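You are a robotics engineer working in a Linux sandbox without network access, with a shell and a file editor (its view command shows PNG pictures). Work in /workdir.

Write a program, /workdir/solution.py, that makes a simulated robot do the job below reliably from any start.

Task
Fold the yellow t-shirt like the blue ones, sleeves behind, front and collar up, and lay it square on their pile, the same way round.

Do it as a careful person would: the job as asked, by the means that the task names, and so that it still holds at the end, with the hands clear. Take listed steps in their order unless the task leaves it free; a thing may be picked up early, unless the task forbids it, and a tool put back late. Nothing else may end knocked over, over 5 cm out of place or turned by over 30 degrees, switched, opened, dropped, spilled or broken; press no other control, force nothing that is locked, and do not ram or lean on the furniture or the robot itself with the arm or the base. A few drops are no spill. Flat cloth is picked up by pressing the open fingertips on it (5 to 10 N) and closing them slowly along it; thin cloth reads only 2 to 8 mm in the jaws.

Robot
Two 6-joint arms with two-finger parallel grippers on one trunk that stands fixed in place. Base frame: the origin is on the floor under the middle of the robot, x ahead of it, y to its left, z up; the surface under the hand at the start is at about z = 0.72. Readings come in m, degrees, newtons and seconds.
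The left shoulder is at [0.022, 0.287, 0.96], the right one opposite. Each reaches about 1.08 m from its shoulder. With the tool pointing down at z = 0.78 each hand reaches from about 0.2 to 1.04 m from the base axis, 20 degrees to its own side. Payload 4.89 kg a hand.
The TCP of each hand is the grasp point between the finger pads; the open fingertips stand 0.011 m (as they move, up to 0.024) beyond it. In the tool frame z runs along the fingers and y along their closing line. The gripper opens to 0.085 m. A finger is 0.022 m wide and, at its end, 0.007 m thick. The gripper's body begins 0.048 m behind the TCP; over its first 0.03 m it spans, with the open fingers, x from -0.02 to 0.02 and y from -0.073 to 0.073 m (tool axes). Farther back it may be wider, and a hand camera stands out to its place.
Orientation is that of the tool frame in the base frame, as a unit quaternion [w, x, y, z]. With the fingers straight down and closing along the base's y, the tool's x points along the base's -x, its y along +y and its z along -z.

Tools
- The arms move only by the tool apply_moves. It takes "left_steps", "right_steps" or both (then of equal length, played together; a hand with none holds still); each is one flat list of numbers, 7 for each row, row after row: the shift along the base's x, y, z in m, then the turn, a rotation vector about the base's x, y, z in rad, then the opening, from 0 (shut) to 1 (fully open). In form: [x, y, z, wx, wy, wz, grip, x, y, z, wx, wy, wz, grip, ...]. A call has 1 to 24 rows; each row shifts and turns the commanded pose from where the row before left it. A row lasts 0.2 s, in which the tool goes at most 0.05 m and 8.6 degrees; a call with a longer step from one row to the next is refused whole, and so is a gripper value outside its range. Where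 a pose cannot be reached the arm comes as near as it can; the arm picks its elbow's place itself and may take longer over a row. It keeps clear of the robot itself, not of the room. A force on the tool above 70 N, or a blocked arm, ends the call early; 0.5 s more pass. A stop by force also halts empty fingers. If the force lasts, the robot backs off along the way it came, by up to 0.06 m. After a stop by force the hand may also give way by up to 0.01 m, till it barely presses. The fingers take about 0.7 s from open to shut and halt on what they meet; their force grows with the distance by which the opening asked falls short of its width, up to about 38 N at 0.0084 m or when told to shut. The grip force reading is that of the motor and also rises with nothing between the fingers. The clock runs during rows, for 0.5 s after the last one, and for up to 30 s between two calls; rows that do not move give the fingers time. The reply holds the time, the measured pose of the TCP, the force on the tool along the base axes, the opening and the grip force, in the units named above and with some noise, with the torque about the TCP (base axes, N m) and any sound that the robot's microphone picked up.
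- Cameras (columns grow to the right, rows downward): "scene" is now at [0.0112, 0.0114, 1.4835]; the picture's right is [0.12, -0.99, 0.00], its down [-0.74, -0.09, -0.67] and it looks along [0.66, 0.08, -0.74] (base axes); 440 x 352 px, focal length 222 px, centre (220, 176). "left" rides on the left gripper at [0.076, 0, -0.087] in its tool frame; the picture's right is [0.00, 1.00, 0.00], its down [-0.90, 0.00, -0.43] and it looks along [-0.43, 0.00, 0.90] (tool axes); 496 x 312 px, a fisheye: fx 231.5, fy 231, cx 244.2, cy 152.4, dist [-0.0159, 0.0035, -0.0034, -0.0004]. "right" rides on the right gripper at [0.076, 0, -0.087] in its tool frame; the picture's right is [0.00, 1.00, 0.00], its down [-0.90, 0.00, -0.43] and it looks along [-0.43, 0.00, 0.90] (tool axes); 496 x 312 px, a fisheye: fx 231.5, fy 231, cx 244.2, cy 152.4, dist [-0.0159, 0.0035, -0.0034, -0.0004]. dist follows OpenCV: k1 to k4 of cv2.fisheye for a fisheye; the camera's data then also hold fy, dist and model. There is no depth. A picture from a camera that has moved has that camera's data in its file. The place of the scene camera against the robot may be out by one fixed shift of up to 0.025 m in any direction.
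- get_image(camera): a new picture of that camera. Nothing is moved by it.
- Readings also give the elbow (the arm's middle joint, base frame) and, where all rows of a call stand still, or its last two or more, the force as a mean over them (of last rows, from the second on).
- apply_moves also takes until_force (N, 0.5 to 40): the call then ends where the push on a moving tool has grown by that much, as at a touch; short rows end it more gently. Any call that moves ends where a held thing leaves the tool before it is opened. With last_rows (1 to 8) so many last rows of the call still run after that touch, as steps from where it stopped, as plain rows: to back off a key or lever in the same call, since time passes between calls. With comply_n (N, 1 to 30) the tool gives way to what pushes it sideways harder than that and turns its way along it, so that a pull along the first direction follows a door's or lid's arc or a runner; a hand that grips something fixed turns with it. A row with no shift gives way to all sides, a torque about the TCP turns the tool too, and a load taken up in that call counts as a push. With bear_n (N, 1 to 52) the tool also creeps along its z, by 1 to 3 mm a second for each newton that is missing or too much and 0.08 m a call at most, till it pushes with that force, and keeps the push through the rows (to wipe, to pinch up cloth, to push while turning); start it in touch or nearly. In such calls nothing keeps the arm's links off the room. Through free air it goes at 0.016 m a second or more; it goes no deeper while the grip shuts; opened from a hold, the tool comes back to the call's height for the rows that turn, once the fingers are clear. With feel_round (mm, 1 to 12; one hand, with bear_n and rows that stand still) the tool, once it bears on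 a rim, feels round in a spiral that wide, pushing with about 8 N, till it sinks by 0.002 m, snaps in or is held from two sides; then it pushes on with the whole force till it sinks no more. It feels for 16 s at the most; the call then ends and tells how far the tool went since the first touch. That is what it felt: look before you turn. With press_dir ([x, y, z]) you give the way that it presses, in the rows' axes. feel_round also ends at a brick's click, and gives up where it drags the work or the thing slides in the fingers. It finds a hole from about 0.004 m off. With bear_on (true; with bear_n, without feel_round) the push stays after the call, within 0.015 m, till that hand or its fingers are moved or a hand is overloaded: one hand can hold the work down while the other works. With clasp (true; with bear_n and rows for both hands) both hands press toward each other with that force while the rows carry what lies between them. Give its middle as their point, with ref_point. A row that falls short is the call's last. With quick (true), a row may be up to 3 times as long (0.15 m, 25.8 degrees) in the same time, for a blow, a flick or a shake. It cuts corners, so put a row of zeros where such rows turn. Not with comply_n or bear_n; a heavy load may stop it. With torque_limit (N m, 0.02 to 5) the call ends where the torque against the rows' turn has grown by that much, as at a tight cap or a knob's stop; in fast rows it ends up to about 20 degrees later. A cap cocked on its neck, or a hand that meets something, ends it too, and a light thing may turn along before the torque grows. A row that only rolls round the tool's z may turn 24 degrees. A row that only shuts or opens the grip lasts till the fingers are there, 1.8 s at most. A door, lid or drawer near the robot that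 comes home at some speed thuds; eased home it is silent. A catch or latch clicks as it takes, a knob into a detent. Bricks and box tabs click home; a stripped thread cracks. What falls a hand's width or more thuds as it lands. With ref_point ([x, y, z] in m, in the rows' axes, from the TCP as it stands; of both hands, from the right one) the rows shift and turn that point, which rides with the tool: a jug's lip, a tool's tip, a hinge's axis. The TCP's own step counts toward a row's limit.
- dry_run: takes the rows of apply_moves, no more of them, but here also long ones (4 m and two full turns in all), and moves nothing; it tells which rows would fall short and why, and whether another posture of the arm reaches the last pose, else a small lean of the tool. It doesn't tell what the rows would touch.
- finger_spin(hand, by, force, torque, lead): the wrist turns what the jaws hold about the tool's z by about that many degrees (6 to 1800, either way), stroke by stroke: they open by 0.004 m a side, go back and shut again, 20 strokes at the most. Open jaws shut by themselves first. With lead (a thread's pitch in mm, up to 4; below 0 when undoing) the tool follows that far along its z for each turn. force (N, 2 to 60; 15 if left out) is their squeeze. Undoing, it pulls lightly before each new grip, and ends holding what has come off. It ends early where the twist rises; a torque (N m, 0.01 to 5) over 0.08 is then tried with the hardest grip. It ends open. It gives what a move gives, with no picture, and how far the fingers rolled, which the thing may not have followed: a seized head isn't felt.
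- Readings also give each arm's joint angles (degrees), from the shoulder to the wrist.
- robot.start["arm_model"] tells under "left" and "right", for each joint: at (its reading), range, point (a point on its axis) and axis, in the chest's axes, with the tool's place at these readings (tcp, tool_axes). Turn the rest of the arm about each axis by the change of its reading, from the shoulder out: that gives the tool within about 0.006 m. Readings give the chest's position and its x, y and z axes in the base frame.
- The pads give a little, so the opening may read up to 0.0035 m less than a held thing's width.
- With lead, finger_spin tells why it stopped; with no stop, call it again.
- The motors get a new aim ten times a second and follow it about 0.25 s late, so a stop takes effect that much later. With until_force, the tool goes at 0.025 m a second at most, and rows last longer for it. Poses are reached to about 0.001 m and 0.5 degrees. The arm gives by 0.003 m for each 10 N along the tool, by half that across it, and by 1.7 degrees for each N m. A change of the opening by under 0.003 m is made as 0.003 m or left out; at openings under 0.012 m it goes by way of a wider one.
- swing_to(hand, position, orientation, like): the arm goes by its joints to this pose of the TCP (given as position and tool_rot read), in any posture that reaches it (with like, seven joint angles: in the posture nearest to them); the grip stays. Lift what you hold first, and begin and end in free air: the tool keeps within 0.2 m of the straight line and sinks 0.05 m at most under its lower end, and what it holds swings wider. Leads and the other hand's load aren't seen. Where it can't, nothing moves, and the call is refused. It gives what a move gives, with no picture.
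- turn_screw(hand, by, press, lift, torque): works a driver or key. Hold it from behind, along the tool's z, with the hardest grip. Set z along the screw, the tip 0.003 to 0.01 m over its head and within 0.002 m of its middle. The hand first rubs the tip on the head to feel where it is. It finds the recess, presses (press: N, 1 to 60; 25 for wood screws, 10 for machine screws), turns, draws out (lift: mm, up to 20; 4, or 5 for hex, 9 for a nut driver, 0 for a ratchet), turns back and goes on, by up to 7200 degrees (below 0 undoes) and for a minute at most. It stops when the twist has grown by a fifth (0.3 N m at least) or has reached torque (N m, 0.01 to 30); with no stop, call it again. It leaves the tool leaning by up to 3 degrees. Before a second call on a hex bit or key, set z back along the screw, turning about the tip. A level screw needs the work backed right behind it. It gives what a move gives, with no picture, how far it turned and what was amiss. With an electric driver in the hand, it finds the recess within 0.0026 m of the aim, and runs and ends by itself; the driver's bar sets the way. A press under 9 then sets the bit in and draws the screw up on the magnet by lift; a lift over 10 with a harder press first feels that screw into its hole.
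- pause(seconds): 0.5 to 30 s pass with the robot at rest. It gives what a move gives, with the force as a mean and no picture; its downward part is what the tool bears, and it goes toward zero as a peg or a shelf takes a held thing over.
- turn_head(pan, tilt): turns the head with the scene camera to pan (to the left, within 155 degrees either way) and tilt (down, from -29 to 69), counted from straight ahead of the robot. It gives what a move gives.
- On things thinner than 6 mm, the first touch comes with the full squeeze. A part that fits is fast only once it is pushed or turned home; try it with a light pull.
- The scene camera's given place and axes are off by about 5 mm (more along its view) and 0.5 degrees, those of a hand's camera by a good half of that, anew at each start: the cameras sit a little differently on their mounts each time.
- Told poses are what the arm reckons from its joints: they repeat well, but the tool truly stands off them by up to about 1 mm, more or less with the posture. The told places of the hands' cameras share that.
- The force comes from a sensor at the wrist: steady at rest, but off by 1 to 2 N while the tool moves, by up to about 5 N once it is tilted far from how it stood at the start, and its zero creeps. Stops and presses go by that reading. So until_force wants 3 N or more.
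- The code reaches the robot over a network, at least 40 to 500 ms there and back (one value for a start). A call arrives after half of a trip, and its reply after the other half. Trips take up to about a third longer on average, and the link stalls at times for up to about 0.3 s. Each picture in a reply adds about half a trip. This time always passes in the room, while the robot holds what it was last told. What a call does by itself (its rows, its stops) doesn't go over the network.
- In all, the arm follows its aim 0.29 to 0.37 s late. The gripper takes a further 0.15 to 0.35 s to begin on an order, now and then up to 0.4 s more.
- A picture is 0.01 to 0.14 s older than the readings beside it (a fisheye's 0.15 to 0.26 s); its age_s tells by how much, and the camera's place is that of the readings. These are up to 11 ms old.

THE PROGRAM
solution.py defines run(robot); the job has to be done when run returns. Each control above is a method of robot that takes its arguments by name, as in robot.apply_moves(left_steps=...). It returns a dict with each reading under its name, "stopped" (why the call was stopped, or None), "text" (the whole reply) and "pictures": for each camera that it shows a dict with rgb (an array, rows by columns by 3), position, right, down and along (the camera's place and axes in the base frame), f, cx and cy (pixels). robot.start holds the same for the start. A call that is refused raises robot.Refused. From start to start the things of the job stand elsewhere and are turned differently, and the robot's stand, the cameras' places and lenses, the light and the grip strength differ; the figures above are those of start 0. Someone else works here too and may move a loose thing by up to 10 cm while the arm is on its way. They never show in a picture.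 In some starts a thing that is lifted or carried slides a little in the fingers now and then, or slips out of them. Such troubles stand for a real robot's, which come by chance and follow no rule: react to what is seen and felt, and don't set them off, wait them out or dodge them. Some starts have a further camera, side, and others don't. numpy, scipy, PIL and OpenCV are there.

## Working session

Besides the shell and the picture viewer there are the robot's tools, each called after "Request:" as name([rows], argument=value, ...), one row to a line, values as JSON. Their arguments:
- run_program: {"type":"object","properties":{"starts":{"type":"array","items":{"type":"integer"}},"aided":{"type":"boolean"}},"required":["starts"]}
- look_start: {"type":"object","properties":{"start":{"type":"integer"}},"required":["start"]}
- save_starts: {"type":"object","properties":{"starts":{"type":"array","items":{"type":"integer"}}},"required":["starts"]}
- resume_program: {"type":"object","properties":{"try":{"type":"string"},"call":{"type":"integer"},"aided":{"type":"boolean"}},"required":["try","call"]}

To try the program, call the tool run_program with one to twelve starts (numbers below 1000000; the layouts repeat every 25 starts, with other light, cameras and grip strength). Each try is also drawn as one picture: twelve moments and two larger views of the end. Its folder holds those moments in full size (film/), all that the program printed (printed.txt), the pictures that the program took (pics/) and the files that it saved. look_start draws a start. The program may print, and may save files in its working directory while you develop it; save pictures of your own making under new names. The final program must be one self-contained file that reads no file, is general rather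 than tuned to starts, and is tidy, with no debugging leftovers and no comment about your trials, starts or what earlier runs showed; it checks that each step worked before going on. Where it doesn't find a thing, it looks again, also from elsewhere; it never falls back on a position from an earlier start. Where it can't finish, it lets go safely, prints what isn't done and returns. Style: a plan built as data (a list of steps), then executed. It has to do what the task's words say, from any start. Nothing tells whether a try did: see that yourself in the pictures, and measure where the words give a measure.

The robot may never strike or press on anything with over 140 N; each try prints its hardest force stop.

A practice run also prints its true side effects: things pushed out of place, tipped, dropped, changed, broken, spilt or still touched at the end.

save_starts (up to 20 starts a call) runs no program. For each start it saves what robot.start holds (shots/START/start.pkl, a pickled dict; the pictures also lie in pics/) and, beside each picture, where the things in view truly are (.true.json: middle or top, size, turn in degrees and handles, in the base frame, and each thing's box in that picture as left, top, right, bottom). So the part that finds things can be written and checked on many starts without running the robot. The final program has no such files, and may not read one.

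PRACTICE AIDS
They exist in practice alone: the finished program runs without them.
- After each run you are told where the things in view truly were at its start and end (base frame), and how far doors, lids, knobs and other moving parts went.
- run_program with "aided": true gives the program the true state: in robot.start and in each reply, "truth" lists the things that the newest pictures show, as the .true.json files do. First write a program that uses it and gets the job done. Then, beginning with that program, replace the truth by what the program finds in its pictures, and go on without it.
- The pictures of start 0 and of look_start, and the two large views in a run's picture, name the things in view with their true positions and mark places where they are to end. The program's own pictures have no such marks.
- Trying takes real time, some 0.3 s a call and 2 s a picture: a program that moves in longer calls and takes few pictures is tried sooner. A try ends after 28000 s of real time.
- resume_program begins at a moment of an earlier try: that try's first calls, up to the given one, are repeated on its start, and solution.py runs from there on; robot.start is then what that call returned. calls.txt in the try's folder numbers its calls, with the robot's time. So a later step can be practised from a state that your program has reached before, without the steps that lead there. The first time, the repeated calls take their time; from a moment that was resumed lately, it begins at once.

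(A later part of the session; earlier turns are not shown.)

```bash
cd /workdir && cat src/f_job.py src/z_run.py
```

```text
# ---------------------------------------------------------------- the job

FOLDED_WIDTH = 0.935


class Job(Cell):
    """The steps of the job. Each one looks at what it has done, and raises a Setback if that will not do."""

    def __init__(self, robot):
        super().__init__(robot)
        self.shirt = self.packet = self.hand = self.lead_side = None
        self.aim = Aim()

    # ---- finding things

    def scan(self, find, views=()):
        """Find something in the given views, or else by turning the head about."""
        views, found = list(views), None
        for pan in (None, 0, -45, 45, -90, 90):
            if pan is not None:
                self.arms.reading = self.robot.turn_head(pan=pan, tilt=45)
                views += self.shoot("scene")
            found = find(views) if views else None
            if found is not None:
                break
        return found, views

    def survey(self):
        """Find the shirt, the table and the pile."""
        first = [] if self.sheet else [View(self.robot.start["pictures"][camera], camera, self.robot.start)
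                                       for camera in ("scene", *HANDS)]
        heap, views = self.scan(find_yellow, first)
        if heap is None:
            raise Setback("the yellow shirt is nowhere to be seen")
        close = self.look(heap, HANDS, 0.52)
        if self.table is None:
            self.table, views = self.scan(lambda views: find_table(views, heap), views + close)
        if self.table is None:
            raise Setback("the table's edges are not to be seen")
        self.sheet = Sheet(close, heap, self.table, 0.015)
        if self.pile is None:
            self.find_pile(views)

    def find_pile(self, views=()):
        spot, _ = self.scan(lambda views: find_blue(views, self.table), views)
        for height in (0.38, 0.48) if spot is not None else ():
            hand = self.best_hand(spot)
            views = [view for aside in (-0.11, 0.0) for view in self.look(spot, [hand], height, aside)]
            if len(views) == 2 and (pile := measure_pile(views[1], spot, pile_height(views, spot), self.table)):
                self.pile = pile
                return
        raise Setback("the pile of blue shirts is not to be seen")

    def recover(self):
        """Let go, look at the shirt and the pile anew, and take a shirt that lies on the pile off it."""
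        self.release_all()
        if self.pile:
            try:
                self.see(self.sheet.centre)
            except Setback:
                self.survey()
            if self.pile.distance(self.sheet.centre) < -0.03 and self.sheet.area < 0.06:
                self.draw_off_pile()
            if self.pile.distance(self.sheet.outline).min() > 0.01:
                self.check_pile()

    # ---- spreading the shirt out

    def spread_out(self):
        """Hang the shirt from one end and lay it down, till it lies flat and face down where it can be folded."""
        holds = [None, None]
        for _ in range(10):
            tracer = Tracer(self.sheet)
            yoke = tracer.find(YOKE, NECK)
            free = shoulders_free(self.sheet, yoke)
            self.shirt = flat_shirt(self.sheet, yoke)
            if self.shirt and not face_up(yoke) and self.folding_effort(self.shirt) < (8.0 if holds[-1] else 3.0):
                return
            tail = self.shirt or tracer.find(TAIL, HEM, yoke.ahead if free else None)
            ends = {"shoulders": free and shoulder_grips(yoke, "shoulders" in holds and self.sheet.area < 0.09),
                    "hem": (self.shirt or tail.score > (0.5 if self.sheet.area > 0.085 else 0.6)) and hem_grips(self.sheet, tail)}
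            ends = {end: grips for end, grips in ends.items() if grips and can_take(grips) and holds[-2:] != [end, end]}
            end = min(ends, key=lambda end: sum(radius(hand, grip.edge) for hand, grip in ends[end].items()), default=None)
            holds.append(end)
            if end:
                self.lay_by_end(ends[end], end == "shoulders", shake=not free)
            else:
                self.lay_by_far_tips(holds[2:].count(None) - 1)
        raise Setback("the shirt would not lie flat")

    def folding_effort(self, shirt):
        """How awkward it is to fold shirts that lie flat at these places."""
        cost = 0.0
        for side in (1, -1):
            for x, y in ((0.05, 0.0), *SLEEVE[1:3], (HALF_WIDTH, 0.3), (HALF_WIDTH, LENGTH)):
                room = self.room(shirt.place(side * x, y))
                cost += 30 * over(0.01, room) + 0.5 * over(0.06, room)
            cost += np.min([way(shirt, side, hand) for way in (side_effort, lone_effort) for hand in HANDS], 0)
        options = []
        for side in (1, -1):
            hem, collar, fold = ({hand: shirt.place(side * SIDE[hand] * 0.068, y) for hand in HANDS} for y in (LENGTH, 0.02, 0.21))
            options.append(pair_effort(hem) + 0.5 * pair_effort(collar) + pair_effort(fold, 0.1) + 0.5 * sum(
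                pinch_effort(hand, spots[hand], shirt.ahead) for hand in HANDS for spots in (hem, fold)))
        return cost + np.minimum(*options)

    def lay_by_end(self, grips, collar_first, shake):
        """Hang the shirt from both corners of one end, and lay it down with that end away from the robot."""
        spots = {hand: grip.spot for hand, grip in grips.items()}
        line = spots["left"] - spots["right"]
        half = norm(line) / 2 + 0.002 + 0.011 * abs(unit(line) @ grips["left"].inward)
        drop = 0.03 + SHOULDER[1] * collar_first

        def wish(ends, ways):
            return self.folding_effort(Frame(ends + drop * ways, ways) if collar_first else
                                       Frame(ends - (LENGTH - drop) * ways, -ways))

        lay = self.plan_lay({hand: SIDE[hand] * half for hand in HANDS}, LENGTH - drop, HALF_WIDTH, wish, self.sheet.centre)
        self.pinch({hand: replace(grip, turn=self.turn_for(lay, spots)) for hand, grip in grips.items()})
        self.hoist(lay)
        if shake:
            self.shake()
        self.lay_down(lay)
        self.let_go(HANDS, dict.fromkeys(HANDS, WIPE * lay.way))
        self.see(lay.end - 0.42 * lay.hang * lay.way)

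    def far_tip(self, origin, hands):
        """The hand and the grip for the tip of the outline that is farthest from a point and within reach."""
        outline = self.sheet.outline
        worth = np.array([norm(outline - origin) - 0.02 * effort(hand, outline) - 0.005 * radius(hand, outline)
                          - 2 * over(0.0, self.room(outline)) for hand in hands])
        i, j = np.unravel_index(worth.argmax(), worth.shape)
        return hands[i], Grip(outline[j], self.sheet.inward(outline[j]), 0.035, top=0.02 if self.sheet.area > 0.036 else 0.04)

    def trail(self, origin, hang, wish):
        """Hang the shirt from its tip farthest from a point, and lay it out long."""
        hand, grip = self.far_tip(origin, HANDS)
        lay = self.plan_lay({hand: 0.0}, hang, 0.13, lambda ends, ways: wish(hand, ends, ends - hang * ways), self.sheet.centre)
        self.pinch({hand: grip})
        self.hoist(lay)
        self.lay_down(lay)
        self.check_hold([hand])
        return hand, lay

    def lay_by_far_tips(self, repeats):
        """What hangs lowest is a corner: find two corners that way, and spread the shirt between them.

        Each repeat begins at another side of the shirt."""
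        origin = self.sheet.centre + 0.2 * (repeats > 0) * heading(bearing(self.table.inward) + 2.4 * (repeats - 1))
        if self.sheet.area < 0.07:
            hand, lay = self.trail(origin, 0.42, lambda hand, ends, lows: 2 * np.minimum(
                *(effort(either, lows + 0.05 * outward(either, lows)) for either in HANDS)))
            self.let_go([hand])
            origin = lay.end
            self.see(lay.end - 0.18 * lay.way, level=0.01)
        hand, lay = self.trail(origin, 0.47, lambda hand, ends, lows: 2 * pair_effort(
            {hand: ends, OTHER[hand]: lows + 0.06 * outward(OTHER[hand], lows)}))
        self.see(lay.end - 0.34 * lay.way, [OTHER[hand]], 0.42, 0.01)
        other, grip = self.far_tip(lay.end, [OTHER[hand]])
        self.pinch({other: grip})
        half = norm(grip.spot - lay.end) / 2 - 0.005
        lay = self.plan_lay({hand: SIDE[hand] * half for hand in HANDS}, 0.31, 0.2, lambda ends, ways: sum(
            effort(hand, ends - 0.26 * ways + 0.08 * outward(hand, ends - 0.26 * ways)) for hand in HANDS), self.sheet.centre)
        self.hoist(lay)
        if all(map(self.arms.holds, HANDS)):
            lay = self.pull_taut(lay)
        self.lay_down(lay)
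        self.let_go(HANDS)
        self.see(lay.end - 0.12 * lay.way)

    # ---- folding

    def see_in_place(self, flat_sides=()):
        """Look at the shirt and follow a small shift of it, by its collar and by the sides that still lie flat."""
        shirt = self.shirt
        before = {side: side_reach(self.sheet, shirt, side, WAIST) for side in flat_sides}
        self.see(shirt.place(0, LENGTH / 2), level=0.006)
        neck = Tracer(self.sheet).find(NECKLINE, NECK, shirt.ahead, slack=0.15).place(*NECK)
        shifts = [side * (side_reach(self.sheet, shirt, side, WAIST) - reach) for side, reach in before.items()]
        waist = shirt.place(np.mean(shifts or middle_at(self.sheet, shirt, [WAIST])), WAIST)
        if max(norm(neck - shirt.place(*NECK)), norm(waist - shirt.place(0, WAIST))) > 0.045:
            raise Setback("the shirt has shifted")
        self.shirt = shirt_frame(neck, waist)

    def fold_side(self, side, first):
        """Fold a sleeve and its side of the body onto the back, by the cuff and the hem's corner: at once, or in turn."""
        shirt, half = self.shirt, FOLDED_WIDTH * self.pile.width / 2
        corner = next((y for y in np.arange(SIDE_END[1], 0.34, -0.01)
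                       if side_reach(self.sheet, shirt, side, y + 0.01) > side_reach(self.sheet, shirt, side, WAIST) - 0.012), 0.34)

        def grips(holds):
            return {hand: Grip(shirt.place(side * side_reach(self.sheet, shirt, side, y), y), -side * left_of(shirt.ahead),
                               0.026 if y < WAIST else 0.02) for hand, y in holds.items()}

        def fold(holds, spring=0.0):
            creases = {hand: half - 0.006 - spring + (not first) * (half - side_reach(self.sheet, shirt, -side, y)) / 2
                       for hand, y in holds.items()}
            self.pinch(grips(holds))
            throws = {}
            for hand in holds:
                x, y = shirt.local(self.arms.position(hand)[:2])
                target = shirt.place(side * (2 * creases[hand] + 0.006) - x, y)
                throws[hand] = Throw(target, 0.012 if first else 0.019) if y < WAIST else Throw(target, 0.012, 0.015)
            self.fold_over(throws, 0.22)

        cuff_hand, lone_hand = (min(HANDS, key=lambda hand: way(shirt, side, hand)) for way in (side_effort, lone_effort))
        both = {cuff_hand: CUFF[1], OTHER[cuff_hand]: corner}
        if side_effort(shirt, side, cuff_hand) < lone_effort(shirt, side, lone_hand) and self.can_pinch(grips(both)):
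            fold(both)
        else:
            fold({lone_hand: corner - 0.02}, 0.002)
            self.see(shirt.place(0, LENGTH / 2), level=0.006)
            fold({lone_hand: CUFF[1]}, 0.008)
        self.see_in_place([-side] if first else [])
        edge = np.array([side_reach(self.sheet, self.shirt, side, y) for y in np.arange(0.06, 0.41, 0.02)])
        if np.abs(edge - half).max() > 0.035:
            raise Setback("the side did not fold straight")

    def fold_hem(self):
        """Bring the hem up to just behind the shoulders."""
        shirt = self.shirt
        low, high = (middle_at(self.sheet, shirt, ys) for ys in ((0.36, 0.38, 0.4), (0.06, 0.1, 0.14, 0.18)))
        self.pinch(end_grips(self.sheet, shirt, (low - 0.066, low + 0.066), 0.3, bite=0.035, top=0.025))
        held = {hand: shirt.local(self.arms.position(hand)[:2]) for hand in HANDS}
        lag = 0.015 * (1 + shirt.ahead @ unit(shirt.origin))  # an edge that is carried away from the robot falls shorter
        self.fold_over({hand: Throw(shirt.place(x + high - low, 2 * self.pile.length + 0.009 - lag - y), 0.025)
                        for hand, (x, y) in held.items()}, 0.34)
        self.see_packet(shirt.place(high, 0.11), shirt.ahead, HANDS)
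        if abs(self.packet.length - self.pile.length) > 0.045:
            raise Setback("the hem did not come up to the collar")

    def see_packet(self, target, ahead, hands, base=0.0):
        self.see(target, hands, 0.38 + base, 0.008 + base)
        box = fit_box(self.sheet.grid, self.sheet.mask, ahead)
        _, y = box.local(self.sheet.outline)
        self.packet = replace(box, origin=box.place(0, (y.min() + y.max()) / 2), length=np.ptp(y))

    def turn_over(self):
        """Hang the folded shirt from the corners of its fold and lay it front up."""
        packet, hand = self.packet, self.best_hand(self.pile.origin)
        half = max(packet.width / 2 - 0.022, 0.066)
        grips = end_grips(self.sheet, packet, (-half, half), 0.0, bite=0.035, rake=0.1, top=0.035)

        def wish(ends, ways):
            middle = ends - 0.08 * ways
            return (0.5 * np.abs(wrap(bearing(ways) - bearing(packet.ahead))) + 10 * over(radius(hand, middle), 0.84)
                    + 10 * over(0.18, self.pile.distance(middle)))

        lay = self.plan_lay({hand: (half + 0.002) * np.sign(packet.local(grip.edge)[0]) for hand, grip in grips.items()},
                            0.2, 0.11, wish, packet.origin)
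        turn = self.turn_for(lay, {hand: grip.spot for hand, grip in grips.items()})
        self.pinch({hand: replace(grip, turn=turn) for hand, grip in grips.items()}, lay.splay)
        self.hoist(lay)
        self.lay_down(lay, 0.025)
        self.check_hold(HANDS)
        self.let_go(HANDS, dict.fromkeys(HANDS, WIPE * lay.way))
        self.see_packet(lay.end - 0.08 * lay.way, -lay.way, [hand])

    def check_neat(self):
        if found := faults(self.sheet, self.packet, self.pile):
            raise Setback("the shirt is not folded neatly: " + ", ".join(found))

    # ---- onto the pile

    def check_pile(self):
        """Look at the pile again, since it may have been moved."""
        views = self.look(self.pile.origin, [self.best_hand(self.pile.origin)], 0.38)
        if views and (pile := measure_pile(views[0], self.pile.origin, self.pile.height, self.table)):
            self.pile = pile
        else:
            self.find_pile()

    def line_up(self):
        """Slide the folded shirt to where a straight pull on a corner of its fold takes it onto the pile."""
        self.check_neat()
        self.check_pile()
        self.hand = hand = self.best_hand(self.pile.origin)
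        options = []
        for side in (1, -1):
            start, cost = plan_approach(self, self.packet, hand, side, self.aim)
            options.append((cost + plan_slide(self, hand, self.packet, start)[2], side, start))
        _, self.lead_side, start = min(options, key=lambda option: option[0])
        for _ in range(3):
            self.slide(hand, *plan_slide(self, hand, self.packet, start)[:2])
            self.see_packet(start.origin, start.ahead, [hand])
            if norm(self.packet.origin - start.origin) < 0.025 and self.packet.ahead @ start.ahead > 0.97:
                return
        raise Setback("the folded shirt would not slide into line")

    def tow(self, hand, side, goal, heights):
        """Pull the folded shirt to a frame by a corner of its fold, at heights that go by the way done and left."""
        packet = self.packet
        lead, turn = unit(packet.tow_point(side) - packet.origin), wrap(bearing(goal.ahead) - bearing(packet.ahead))
        edge = packet.origin + self.sheet.extent(packet.origin, lead, 0.012) * lead
        self.pinch({hand: Grip(edge, -lead, 0.04, rake=0.12, top=0.03, turn=turn)})
        held, first = self.arms.pose[hand], self.aim.course(packet, side)
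        stations, path, courses = plan_tow(hand, held.position[:2], first, goal.place(*packet.local(held.position[:2])), first + turn)
        rise, levels = np.minimum(stations / 0.1, 1), heights(stations, stations[-1] - stations)
        self.arms.move(*({hand: dict(position=at(path[i], levels[i]), yaw=held.yaw + courses[i] - first,
                                     tilt=held.tilt + rise[i] * (-0.2 * heading(courses[i]) - held.tilt))}
                         for i in range(1, len(path))))
        self.check_hold([hand])
        self.let_go([hand], {hand: 0.022 * heading(courses[-1])})

    def draw_onto_pile(self):
        """Lift the leading corner over the pile, so that the rest follows smoothly, and set it on the pile's corner."""
        pile, side, aim = self.pile, self.lead_side, self.aim
        self.tow(self.hand, side, Frame(pile.place(side * aim.aside, aim.along), pile.ahead),
                 lambda done, left: 0.02 + np.minimum(done / 0.1, 1) * (pile.height + np.minimum(0.045, 1.7 * left + 0.004)))

    def draw_off_pile(self):
        hand, pile = self.best_hand(self.pile.origin), self.pile
        self.see_packet(pile.origin, pile.ahead, [hand], pile.height)
        side, goal = plan_retreat(self, self.packet, hand)
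        self.tow(hand, side, goal, lambda done, left: 0.02 + np.minimum(left / 0.15, 1) * (pile.height + 0.015))
        self.see_packet(goal.origin, goal.ahead, [hand])

    def check_stack(self):
        """Compare the shirt's edges and corners with the pile's; a miss corrects the aim for the next try."""
        pile, side = self.pile, self.lead_side
        self.see_packet(pile.origin, pile.ahead, [self.hand], pile.height)
        self.check_neat()
        half, signs = np.array([pile.width, pile.length]) / 2, np.array([(-1, -1), (-1, 1), (1, 1), (1, -1)])
        outline = np.transpose(pile.local(self.sheet.outline))
        corners = np.transpose(pile.local(self.packet.place(*(signs * [self.packet.width, self.packet.length] / 2).T)))
        if np.abs([outline.max(0) - half, outline.min(0) + half, *(corners - signs * half)]).max() > 0.022:
            self.aim = self.aim.corrected(self.packet, pile, side)
            raise Setback("the shirt does not lie square on the pile")
        if blue_showing(self.sheet, self.packet):
            raise Setback("the pile has been moved")


@dataclass
class Step:
    """`again_from` names the step to go back to after a setback."""
    name: str
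    action: Callable
    arguments: tuple = ()
    again_from: str = "spread the shirt out"


PLAN = [
    Step("find the shirt and the pile", Job.survey, again_from="find the shirt and the pile"),
    Step("spread the shirt out", Job.spread_out),
    Step("fold the first sleeve behind", Job.fold_side, (1, True)),
    Step("fold the second sleeve behind", Job.fold_side, (-1, False)),
    Step("fold the hem up", Job.fold_hem),
    Step("turn the shirt front up", Job.turn_over),
    Step("line it up beside the pile", Job.line_up),
    Step("draw it onto the pile", Job.draw_onto_pile),
    Step("see that it lies square", Job.check_stack, again_from="line it up beside the pile"),
]


MOST_SETBACKS = 8


def run(robot):
    job, names = Job(robot), [step.name for step in PLAN]
    index, setbacks, recovered = 0, 0, True
    while index < len(PLAN) and setbacks <= MOST_SETBACKS:
        step = PLAN[index]
        try:
            if not recovered:
                job.recover()
                recovered = True
            step.action(job, *step.arguments)
            index += 1
        except Setback as setback:
            print(f"Could not {step.name}: {setback}.")
            index, setbacks, recovered = names.index(step.again_from), setbacks + 1, False
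    if index < len(PLAN):
        job.release_all()
        print("Not done: " + "; ".join(names[index:]) + ".")
    else:
        print("The yellow shirt lies folded on the pile.")
```

```bash
cd /workdir && cat src/d_skills.py
```

```text
# ---------------------------------------------------------------- handling cloth

WIPE, SHAKE = 0.035, 0.1


@dataclass
class Grip:
    """A pinch at an edge: one finger stands `bite` inside it, the other comes in from `outside` of it.

    The fingers lean inward by `rake`; the cloth is up to `top` high; the hand is going to turn by `turn`."""
    edge: np.ndarray
    inward: np.ndarray
    bite: float = 0.03
    rake: float = 0.07
    top: float = 0.015
    outside: float = 0.012
    turn: float = 0.0
    force: float = 4.5

    @property
    def spot(self):
        return self.edge + self.bite * self.inward


def pinch_effort(hand, edge, inward):
    """Far out the fingers must lean, which is bad where they then point out of the cloth."""
    return effort(hand, edge) + 5 * over(lean_needed(hand, edge), 0) * over(-dot(outward(hand, edge), inward), 0)


def pair_up(grips):
    """Give one of two grips to each hand."""
    options = [dict(zip(HANDS, order)) for order in (grips, grips[::-1])]
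    return min(options, key=lambda option: pair_effort({hand: grip.edge for hand, grip in option.items()}))


def touching(xy, height, yaw, tilt, opening):
    """The pose whose lowest fingertip edge is at this height, with the fingertips round `xy`."""
    along, aside = abs(tilt @ left_of(heading(yaw))), abs(tilt @ heading(yaw))
    lift = opening / 2 * np.sin(along) + 0.011 * np.sin(aside)
    return Pose(at(xy, height + lift) + tips_short(opening) * finger_axis(tilt), yaw, tilt, opening)


class Pinch:
    """The poses by which a hand takes a grip, closing as nearly across the edge as its reach allows."""

    def __init__(self, hand, grip, splay):
        turn, extra, aside = (values.ravel() for values in np.meshgrid(
            np.radians(np.arange(-90, 91, 10)), np.arange(0, 0.45, 0.05), np.linspace(-0.72, 0.72, 49)))
        closing = heading(bearing(grip.inward) + turn)
        tilts = (grip.rake * np.cos(turn) + extra)[:, None] * closing + aside[:, None] * left_of(closing)
        short = sum(strain(hand, at(xy, 0.01), tilts) for xy in (grip.edge, grip.spot))
        crowding = over(norm(splay), tilts @ unit(splay))
        best = (turn ** 2 + 3 * extra ** 2 + aside ** 2 + 1000 * short + 30 * crowding).argmin()
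        if short[best] > 0.005:
            raise Setback(f"the cloth is out of the {hand} hand's reach")
        squareness = np.cos(turn[best])
        self.tilt, self.width = tilts[best], max(grip.bite + grip.outside * squareness, 0.024)
        self.yaw = easy_yaw(hand, grip.edge, closing[best], grip.turn)
        depth = (grip.bite - grip.outside) / 2 * squareness ** 2 + 0.55 * grip.bite * (1 - squareness ** 2)
        self.start = grip.edge + depth * grip.inward
        self.travel = self.width / 2 * squareness * closing[best]

    def pose(self, height, share_open=1.0):
        return touching(self.start + (1 - share_open) * self.travel, height, self.yaw, self.tilt, share_open * self.width)


@dataclass
class Throw:
    """Where a held edge is folded to, how high it lies there and how far it is wiped flat."""
    target: np.ndarray
    height: float
    wipe: float = WIPE


@dataclass
class Lay:
    """Cloth that hangs `hang` long is let down while the hands go `run` along `way`, their middle ending at `end`.

    `offsets` puts each holding hand to the left of that way."""
    end: np.ndarray
    way: np.ndarray
    run: float
    hang: float
    offsets: dict
    splay: float = 0.0
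    cost: float = 0.0

    def spots(self, before_end=0.0):
        return {hand: self.end - before_end * self.way + offset * left_of(self.way) for hand, offset in self.offsets.items()}


class Cell:
    """The robot at its table: looking, pinching, folding over, laying down and sliding."""

    def __init__(self, robot):
        self.robot, self.arms = robot, Arms(robot)
        self.table = self.pile = self.sheet = None
        self.pending = []

    # ---- moving about and looking

    def travel(self, goals, after=()):
        """Go through the air; hands that have just let go draw back first."""
        before, self.pending = self.pending, []
        try:
            self.arms.travel(goals, before, after)
        except Setback:
            if self.arms.reading["stopped"]:
                raise
            self.arms.part()
            self.arms.travel(goals, after=after)

    def shoot(self, *cameras):
        return [View(self.robot.get_image(camera=camera)["pictures"][camera], camera, self.arms.reading)
                for camera in cameras]

    @staticmethod
    def viewpoint(hand, target, height, aside):
        """A pose with the target in the free part of the hand's picture, `aside` to the hand's own side of it."""
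        way = outward(hand, target)
        for lean in np.radians([-8, -3, -14, 2, -20, 7, 12, 17, 22, 27, 32, 38, 45]):
            pose = Pose(np.zeros(3), float(bearing(way)), lean * way, FULL_OPEN)
            eye = target - height * np.tan(lean + 0.26) * way + SIDE[hand] * aside * left_of(way)
            pose.position = at(eye, height) - pose.rotation().apply([0.076, 0, -0.087 - SHUT_TIPS])
            if radius(hand, pose.position) > 0.33 and strain(hand, pose.position, pose.tilt) == 0:
                return pose
        return None

    def look(self, target, hands, height, aside=0.0):
        """Views of a place on the table from these hands; an empty hand that does not look gives way."""
        idle = {hand: resting_pose(hand, target) for hand in HANDS if self.is_free(hand)}
        for aside in np.arange(aside + 0.1 * (len(hands) - 1), 0.45, 0.03):
            looking = {hand: pose for hand in hands if (pose := self.viewpoint(hand, target, height, aside))}
            if gap_along({hand: [pose] for hand, pose in {**self.arms.pose, **idle, **looking}.items()}) > 0.04:
                break
        self.travel({**idle, **looking}, after=[{hand: {} for hand in idle}] * 2)
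        return self.shoot(*looking)

    def is_free(self, hand):
        return self.arms.pose[hand].opening > 0 or any(hand in point for point in self.pending)

    def see(self, target, hands=HANDS, height=0.48, level=0.004):
        """Map the shirt, which is expected at the target, looking again at what is hidden of it."""
        views = self.look(target, hands, height)
        self.sheet = Sheet(views, target, self.table, level)
        for _ in range(2):
            if len(self.sheet.hidden) < 8 or not all(map(self.is_free, HANDS)):
                break
            spot = self.sheet.hidden[norm(self.sheet.hidden - self.sheet.centre).argmax()]
            views += self.look(spot, [self.best_hand(spot)], height)
            self.sheet = Sheet(views, self.sheet.centre, self.table, level)
        return self.sheet

    def room(self, xy):
        """The distance to the table's edge or the pile."""
        return np.minimum(self.table.margin(xy), self.pile.distance(xy) - 0.025)

    @staticmethod
    def best_hand(*spots):
        return min(HANDS, key=lambda hand: sum(effort(hand, xy) + 0.5 * abs(radius(hand, xy) - 0.62) for xy in spots))

    # ---- pinching and letting go

    def unhindered(self, grip):
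        """The grip, moved inward till its fingers can catch neither on the table's edge nor on the pile's."""
        edges = grip.edge + np.arange(0, 0.08, 0.002)[:, None] * grip.inward
        outer, inner = edges - grip.outside * grip.inward, edges + grip.bite * grip.inward
        beside = np.minimum(self.pile.distance(outer), self.pile.distance(inner)) - 0.03
        margins = np.minimum(self.table.margin(outer), np.maximum(beside, -self.pile.distance(inner)))
        return replace(grip, edge=edges[np.minimum(margins, 0.006).argmax()])

    def plan_pinches(self, grips, least_splay):
        """The pinches for these grips, and the poses of a hand that is holding on, with the arms clear of each other."""
        holding = {hand: self.arms.pose[hand] for hand in HANDS if hand not in grips and not self.is_free(hand)}
        spots = {hand: grips[hand].edge if hand in grips else self.arms.pose[hand].position[:2] for hand in HANDS}
        for splays in (pair for pair in SPLAY_PAIRS if min(pair.values()) >= least_splay):
            pinches = {hand: Pinch(hand, grip, splays[hand] * splay_way(hand, spots)) for hand, grip in grips.items()}
            others = {hand: splayed(hand, pose, splays[hand], spots) for hand, pose in holding.items()}
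            track = {**{hand: [pose] * 2 for hand, pose in others.items()},
                     **{hand: [pinch.pose(0.03), pinch.pose(0.0, 0.0)] for hand, pinch in pinches.items()}}
            if len(track) == 1 or gap_along(track).min() > ARM_GAP - 0.004:
                return pinches, others
        raise Setback("the arms are in each other's way")

    def can_pinch(self, grips):
        with suppress(Setback):
            return bool(self.plan_pinches(grips, 0.0))
        return False

    def pinch(self, grips, least_splay=0.0):
        """Press the open fingertips on the cloth and close them along it; a hand that misses tries once more."""
        for _ in range(2):
            grips = {hand: self.unhindered(grip) for hand, grip in grips.items()}
            self.squeeze(grips, *self.plan_pinches(grips, least_splay))
            grips = {hand: replace(grip, bite=grip.bite + 0.018, outside=0.015, force=6.0)
                     for hand, grip in grips.items() if not self.arms.holds(hand)}
            if not grips:
                return
            self.let_go(grips)
        raise Setback("the fingers caught no cloth")

    def squeeze(self, grips, pinches, others):
        arms = self.arms
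        if any(norm(pose.tilt - arms.pose[hand].tilt) > 0.05 for hand, pose in others.items()):
            arms.move({hand: vars(pose) for hand, pose in others.items()})
        tops = {hand: grip.top + self.pile.height * (self.pile.distance(grip.spot) < 0.03) for hand, grip in grips.items()}
        goals = {OTHER[hand]: resting_pose(OTHER[hand], grip.edge) for hand, grip in grips.items()
                 if self.is_free(OTHER[hand])}
        goals.update({hand: pinch.pose(tops[hand] + 0.06) for hand, pinch in pinches.items()})
        self.travel(goals, after=[{}, {**{hand: vars(pinch.pose(tops[hand])) for hand, pinch in pinches.items()}, "step": 0.032}])
        levels = {}
        for hand, pinch in pinches.items():
            arms.move({hand: vars(pinch.pose(-0.005))}, step=0.02, until_force=grips[hand].force)
            levels[hand] = arms.position(hand)[2] - pinch.pose(0.0).position[2] - 0.00045 * grips[hand].force
        arms.move(*({hand: vars(pinch.pose(levels[hand], share)) for hand, pinch in pinches.items()}
                    for share in (0.8, 0.6, 0.4, 0.3, 0.0)))
        if any(arms.reading[hand + "_opening"] > 0.016 for hand in pinches):
            arms.reading = self.robot.pause(seconds=0.5)

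    def let_go(self, hands, wipes=None):
        """Open these hands and draw them up, first wiping the held edge flat by `wipes`; done with the next travel."""
        def drawn(share, lift):
            return {hand: dict(position=self.arms.pose[hand].position + [*(share * wipes[hand] if wipes else (0, 0)), lift])
                    for hand in hands}
        self.pending = [{hand: dict(opening=0.03) for hand in hands}] * 2 + [
            {**drawn(1.0, 0.004), "step": 0.036}, {**drawn(1.3, 0.075), "step": 0.04}]

    def check_hold(self, hands):
        if not all(map(self.arms.holds, hands)):
            raise Setback("the cloth slipped out of the fingers")

    def release_all(self):
        """Lower whatever is held to the table, let go of it and lift the hands."""
        arms = self.arms
        if not self.pending:
            high = {hand: dict(position=at(arms.pose[hand].position[:2], 0.08)) for hand in HANDS
                    if arms.holds(hand) and arms.pose[hand].position[2] > TABLE_Z + 0.09}
            if high:
                with suppress(Setback):
                    arms.move(high)
            self.let_go([hand for hand in HANDS if arms.pose[hand].opening == 0 or arms.pose[hand].position[2] < TABLE_Z + 0.15])
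        before, self.pending = self.pending, []
        if before[0]:
            try:
                arms.move(*before)
            except Setback:
                arms.part()

    # ---- folding over

    def fold_over(self, throws, arch):
        """Carry the held edge over on arcs, set it down from above and leave it there."""
        begin = dict(self.arms.pose)
        runs = {hand: throw.target - begin[hand].position[:2] for hand, throw in throws.items()}

        def on_arc(hand, share):
            pose, way, throw = begin[hand], unit(runs[hand]), throws[hand]
            xy = pose.position[:2] + (0.25 * (1 - np.cos(np.pi * share)) + 0.5 * share) * runs[hand]
            height = arch * norm(runs[hand]) * np.sin(np.pi * share) + (throw.height + 0.02) * share + 0.005
            return replace(pose, position=at(xy, height), tilt=pose.tilt - share * (pose.tilt @ way + 0.38) * way)

        count = max(5, int(max(map(norm, runs.values())) / 0.03))
        track = {hand: [on_arc(hand, (i + 1) / count) for i in range(count)] for hand in throws}
        track = kept_apart(track) if len(throws) == 2 else track
        self.arms.move(*({hand: vars(track[hand][i]) for hand in throws} for i in range(count)),
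                       {**{hand: dict(position=at(throw.target, throw.height)) for hand, throw in throws.items()}, "step": 0.013})
        self.check_hold(throws)
        self.let_go(throws, {hand: throw.wipe * unit(runs[hand]) for hand, throw in throws.items()})

    # ---- laying down what hangs from the hands

    def plan_lay(self, offsets, hang, breadth, wish, near):
        """The best lay for cloth that spreads `breadth` to each side; `wish` adds its own cost for ends and ways."""
        spots = Grid(np.array([0.6, 0.0]), 0.9, 0.025).xy
        usable = self.table.margin(spots) > 0.03
        for hand, offset in offsets.items():
            usable &= radius(hand, spots) < 1.04 + abs(offset)
        ways = heading(np.radians(np.arange(0, 360, 6)))
        ends, ways = np.repeat(spots[usable], len(ways), 0), np.tile(ways, (usable.sum(), 1))

        def hands_cost(lay, back, height):
            spots = lay.spots(back)
            cost = pair_effort(spots, height) if len(spots) == 2 else sum(effort(*item, height) for item in spots.items())
            return cost + 1000 * sum(over(height + SHAKE, self.table.headroom(xy)) for xy in spots.values())

        cost = hands_cost(Lay(ends, ways, hang, hang, offsets), 0.0, 0.0)
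        half = max(map(abs, offsets.values())) + 0.02
        for along in np.linspace(0, 1, 4):
            width = half + min(1.0, 1.5 * along) * (breadth - half)
            room = np.min([self.room(ends - along * hang * ways + side * width * left_of(ways))
                           for side in np.linspace(-1, 1, 5)], 0)
            cost += 18 * over(0.02, room) + 0.75 * over(0.07, room)
        keep = cost < cost.min() + 2.5
        ends, ways = ends[keep], ways[keep]
        cost = cost[keep] + wish(ends, ways) + 0.3 * norm(ends - hang / 2 * ways - near)
        runs = hang * np.array([1.12, 1.0, 0.88])
        costs = np.array([cost + 8 * (runs[0] - run) + 0.3 * hands_cost(Lay(ends, ways, run, hang, offsets), run, hang + 0.04)
                          for run in runs])
        for index in np.argsort(costs, None)[:300]:
            i, j = np.unravel_index(index, costs.shape)
            lay = Lay(ends[j], ways[j], runs[i], hang, offsets, cost=costs[i, j])
            if len(offsets) == 2:
                lay.splay = max(splay_needed(lay.spots(back), height)
                                for back, height in ((-0.05, 0.05), (0.0, 0.02), (lay.run, hang + 0.04)))
            if lay.splay < 1:
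                return lay
        raise Setback("there is no room to lay the shirt down")

    def turn_for(self, lay, spots):
        """How far hands that hold at these spots turn on their way to a lay."""
        if len(spots) == 2:
            before, after = (wrap(bearing(pair["left"] - pair["right"]) - np.pi / 2) for pair in (spots, lay.spots()))
            return after - before
        hand, = spots
        liked = mid_yaw(hand, lay.spots(lay.run / 2)[hand])
        return liked + wrap(bearing(lay.way) + np.pi / 2 - liked, np.pi) - self.arms.pose[hand].yaw

    def hoist(self, lay):
        """Lift the held cloth clear of the table and carry it to where the lay begins."""
        begin = {hand: self.arms.pose[hand] for hand in lay.offsets}
        spots, goals = {hand: pose.position[:2] for hand, pose in begin.items()}, lay.spots(lay.run)
        middle, goal = (np.mean(list(points.values()), 0) for points in (spots, goals))
        turn, top = self.turn_for(lay, spots), lay.hang + 0.04
        splay = max(lay.splay, min(splay_needed(spots, 0.03), 0.36)) if len(spots) == 2 else 0.0

        def holding(centre, height, share):
            point = {}
            for hand, pose in begin.items():
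                arm = spots[hand] - middle
                out = heading(bearing(arm) + share * turn)
                span = (1 - share) * norm(arm) + share * abs(lay.offsets[hand])
                point[hand] = dict(position=at(centre + span * out, height), yaw=pose.yaw + share * turn,
                                   tilt=-(splay + share * (lay.splay - splay)) * out)
            return point

        def cramped(hand, xy):
            return effort(hand, xy, top) > 0.7 or self.table.headroom(xy) < top

        rise = middle + 0.7 * (self.sheet.centre - middle)
        while norm(rise - goal) > 0.02 and any(cramped(hand, rise + spots[hand] - middle) for hand in spots):
            rise = rise + 0.1 * (goal - rise)
        aside = {hand: vars(max((resting_pose(hand, xy) for xy in (rise, goal, lay.end)), key=lambda pose: SIDE[hand] * pose.yaw))
                 for hand in HANDS if hand not in begin}
        self.arms.move({**holding(rise, 0.85 * top, 0.0), **aside},
                       *(holding(rise + share * (goal - rise), top, share) for share in (0.25, 0.5, 0.75, 1.0)))

    def pull_taut(self, lay):
        """Draw the hands apart till the cloth between them pulls."""
        arms = self.arms
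        away = {hand: np.sign(offset) * np.append(left_of(lay.way), 0) for hand, offset in lay.offsets.items()}
        arms.move({hand: dict(position=arms.position(hand) + 0.05 * away[hand]) for hand in HANDS}, step=0.005, until_force=3.5)
        half = norm(arms.position("left") - arms.position("right")) / 2 - 0.005
        return replace(lay, offsets={hand: np.sign(offset) * half for hand, offset in lay.offsets.items()})

    def shake(self):
        tops = {hand: self.arms.pose[hand].position for hand in HANDS}
        self.arms.move(*({hand: dict(position=top + [0, 0, lift]) for hand, top in tops.items()}
                         for lift in (SHAKE, 0, SHAKE, 0, 0)), step=0.13)

    def lay_down(self, lay, low=0.012):
        """Let the cloth down from its lower end on, with the fingers trailing."""
        def holding(back, height, trail):
            return {hand: dict(position=at(xy, height),
                               tilt=-trail * lay.way - lay.splay * np.sign(lay.offsets[hand]) * left_of(lay.way))
                    for hand, xy in lay.spots(back).items()}
        self.arms.move(holding(lay.run, min(lay.run, lay.hang), 0.0),
                       holding(over(lay.run, lay.hang) + 0.03, low + 0.025, 0.3),
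                       {**holding(0.0, low, 0.35), "step": 0.025}, step=0.02 + 0.055 * lay.hang)

    # ---- sliding a folded shirt

    def slide(self, hand, spot, stops):
        """Press lightly on the shirt at a spot and take that spot through the stops, each a (place, turn)."""
        arms, width, (end, turn) = self.arms, 0.075, stops[-1]
        yaw = easy_yaw(hand, end, left_of(outward(hand, end)), -turn) - turn

        def resting(xy, height, turn):
            facing = heading(yaw + turn)
            cosine = facing @ outward(hand, xy)
            lean = over(lean_needed(hand, xy, 0.01) * 1.1, 0) * np.sign(cosine) / max(abs(cosine), 0.8)
            return touching(xy, height, yaw + turn, lean * facing, width)

        self.travel({hand: resting(spot, 0.09, 0.0), OTHER[hand]: resting_pose(OTHER[hand], spot)},
                    after=[{}, {hand: vars(resting(spot, 0.026, 0.0)), "step": 0.033}])
        if not arms.move({hand: vars(resting(spot, -0.003, 0.0))}, step=0.02, until_force=3.0):
            raise Setback("the fingers did not find the folded shirt")
        level = arms.position(hand)[2] - resting(spot, 0.0, 0.0).position[2]
        waypoints = []
        for (a, first), (b, last) in zip([(spot, 0.0), *stops], stops):
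            count = int(max(norm(b - a) / 0.028, abs(last - first) / 0.12)) + 1
            waypoints += [{hand: vars(resting(a + share * (b - a), level, first + share * (last - first)))}
                          for share in np.arange(1, count + 1) / count]
        arms.move(*waypoints)
        self.pending = [{hand: dict(position=arms.pose[hand].position + [0, 0, 0.075])}]
```

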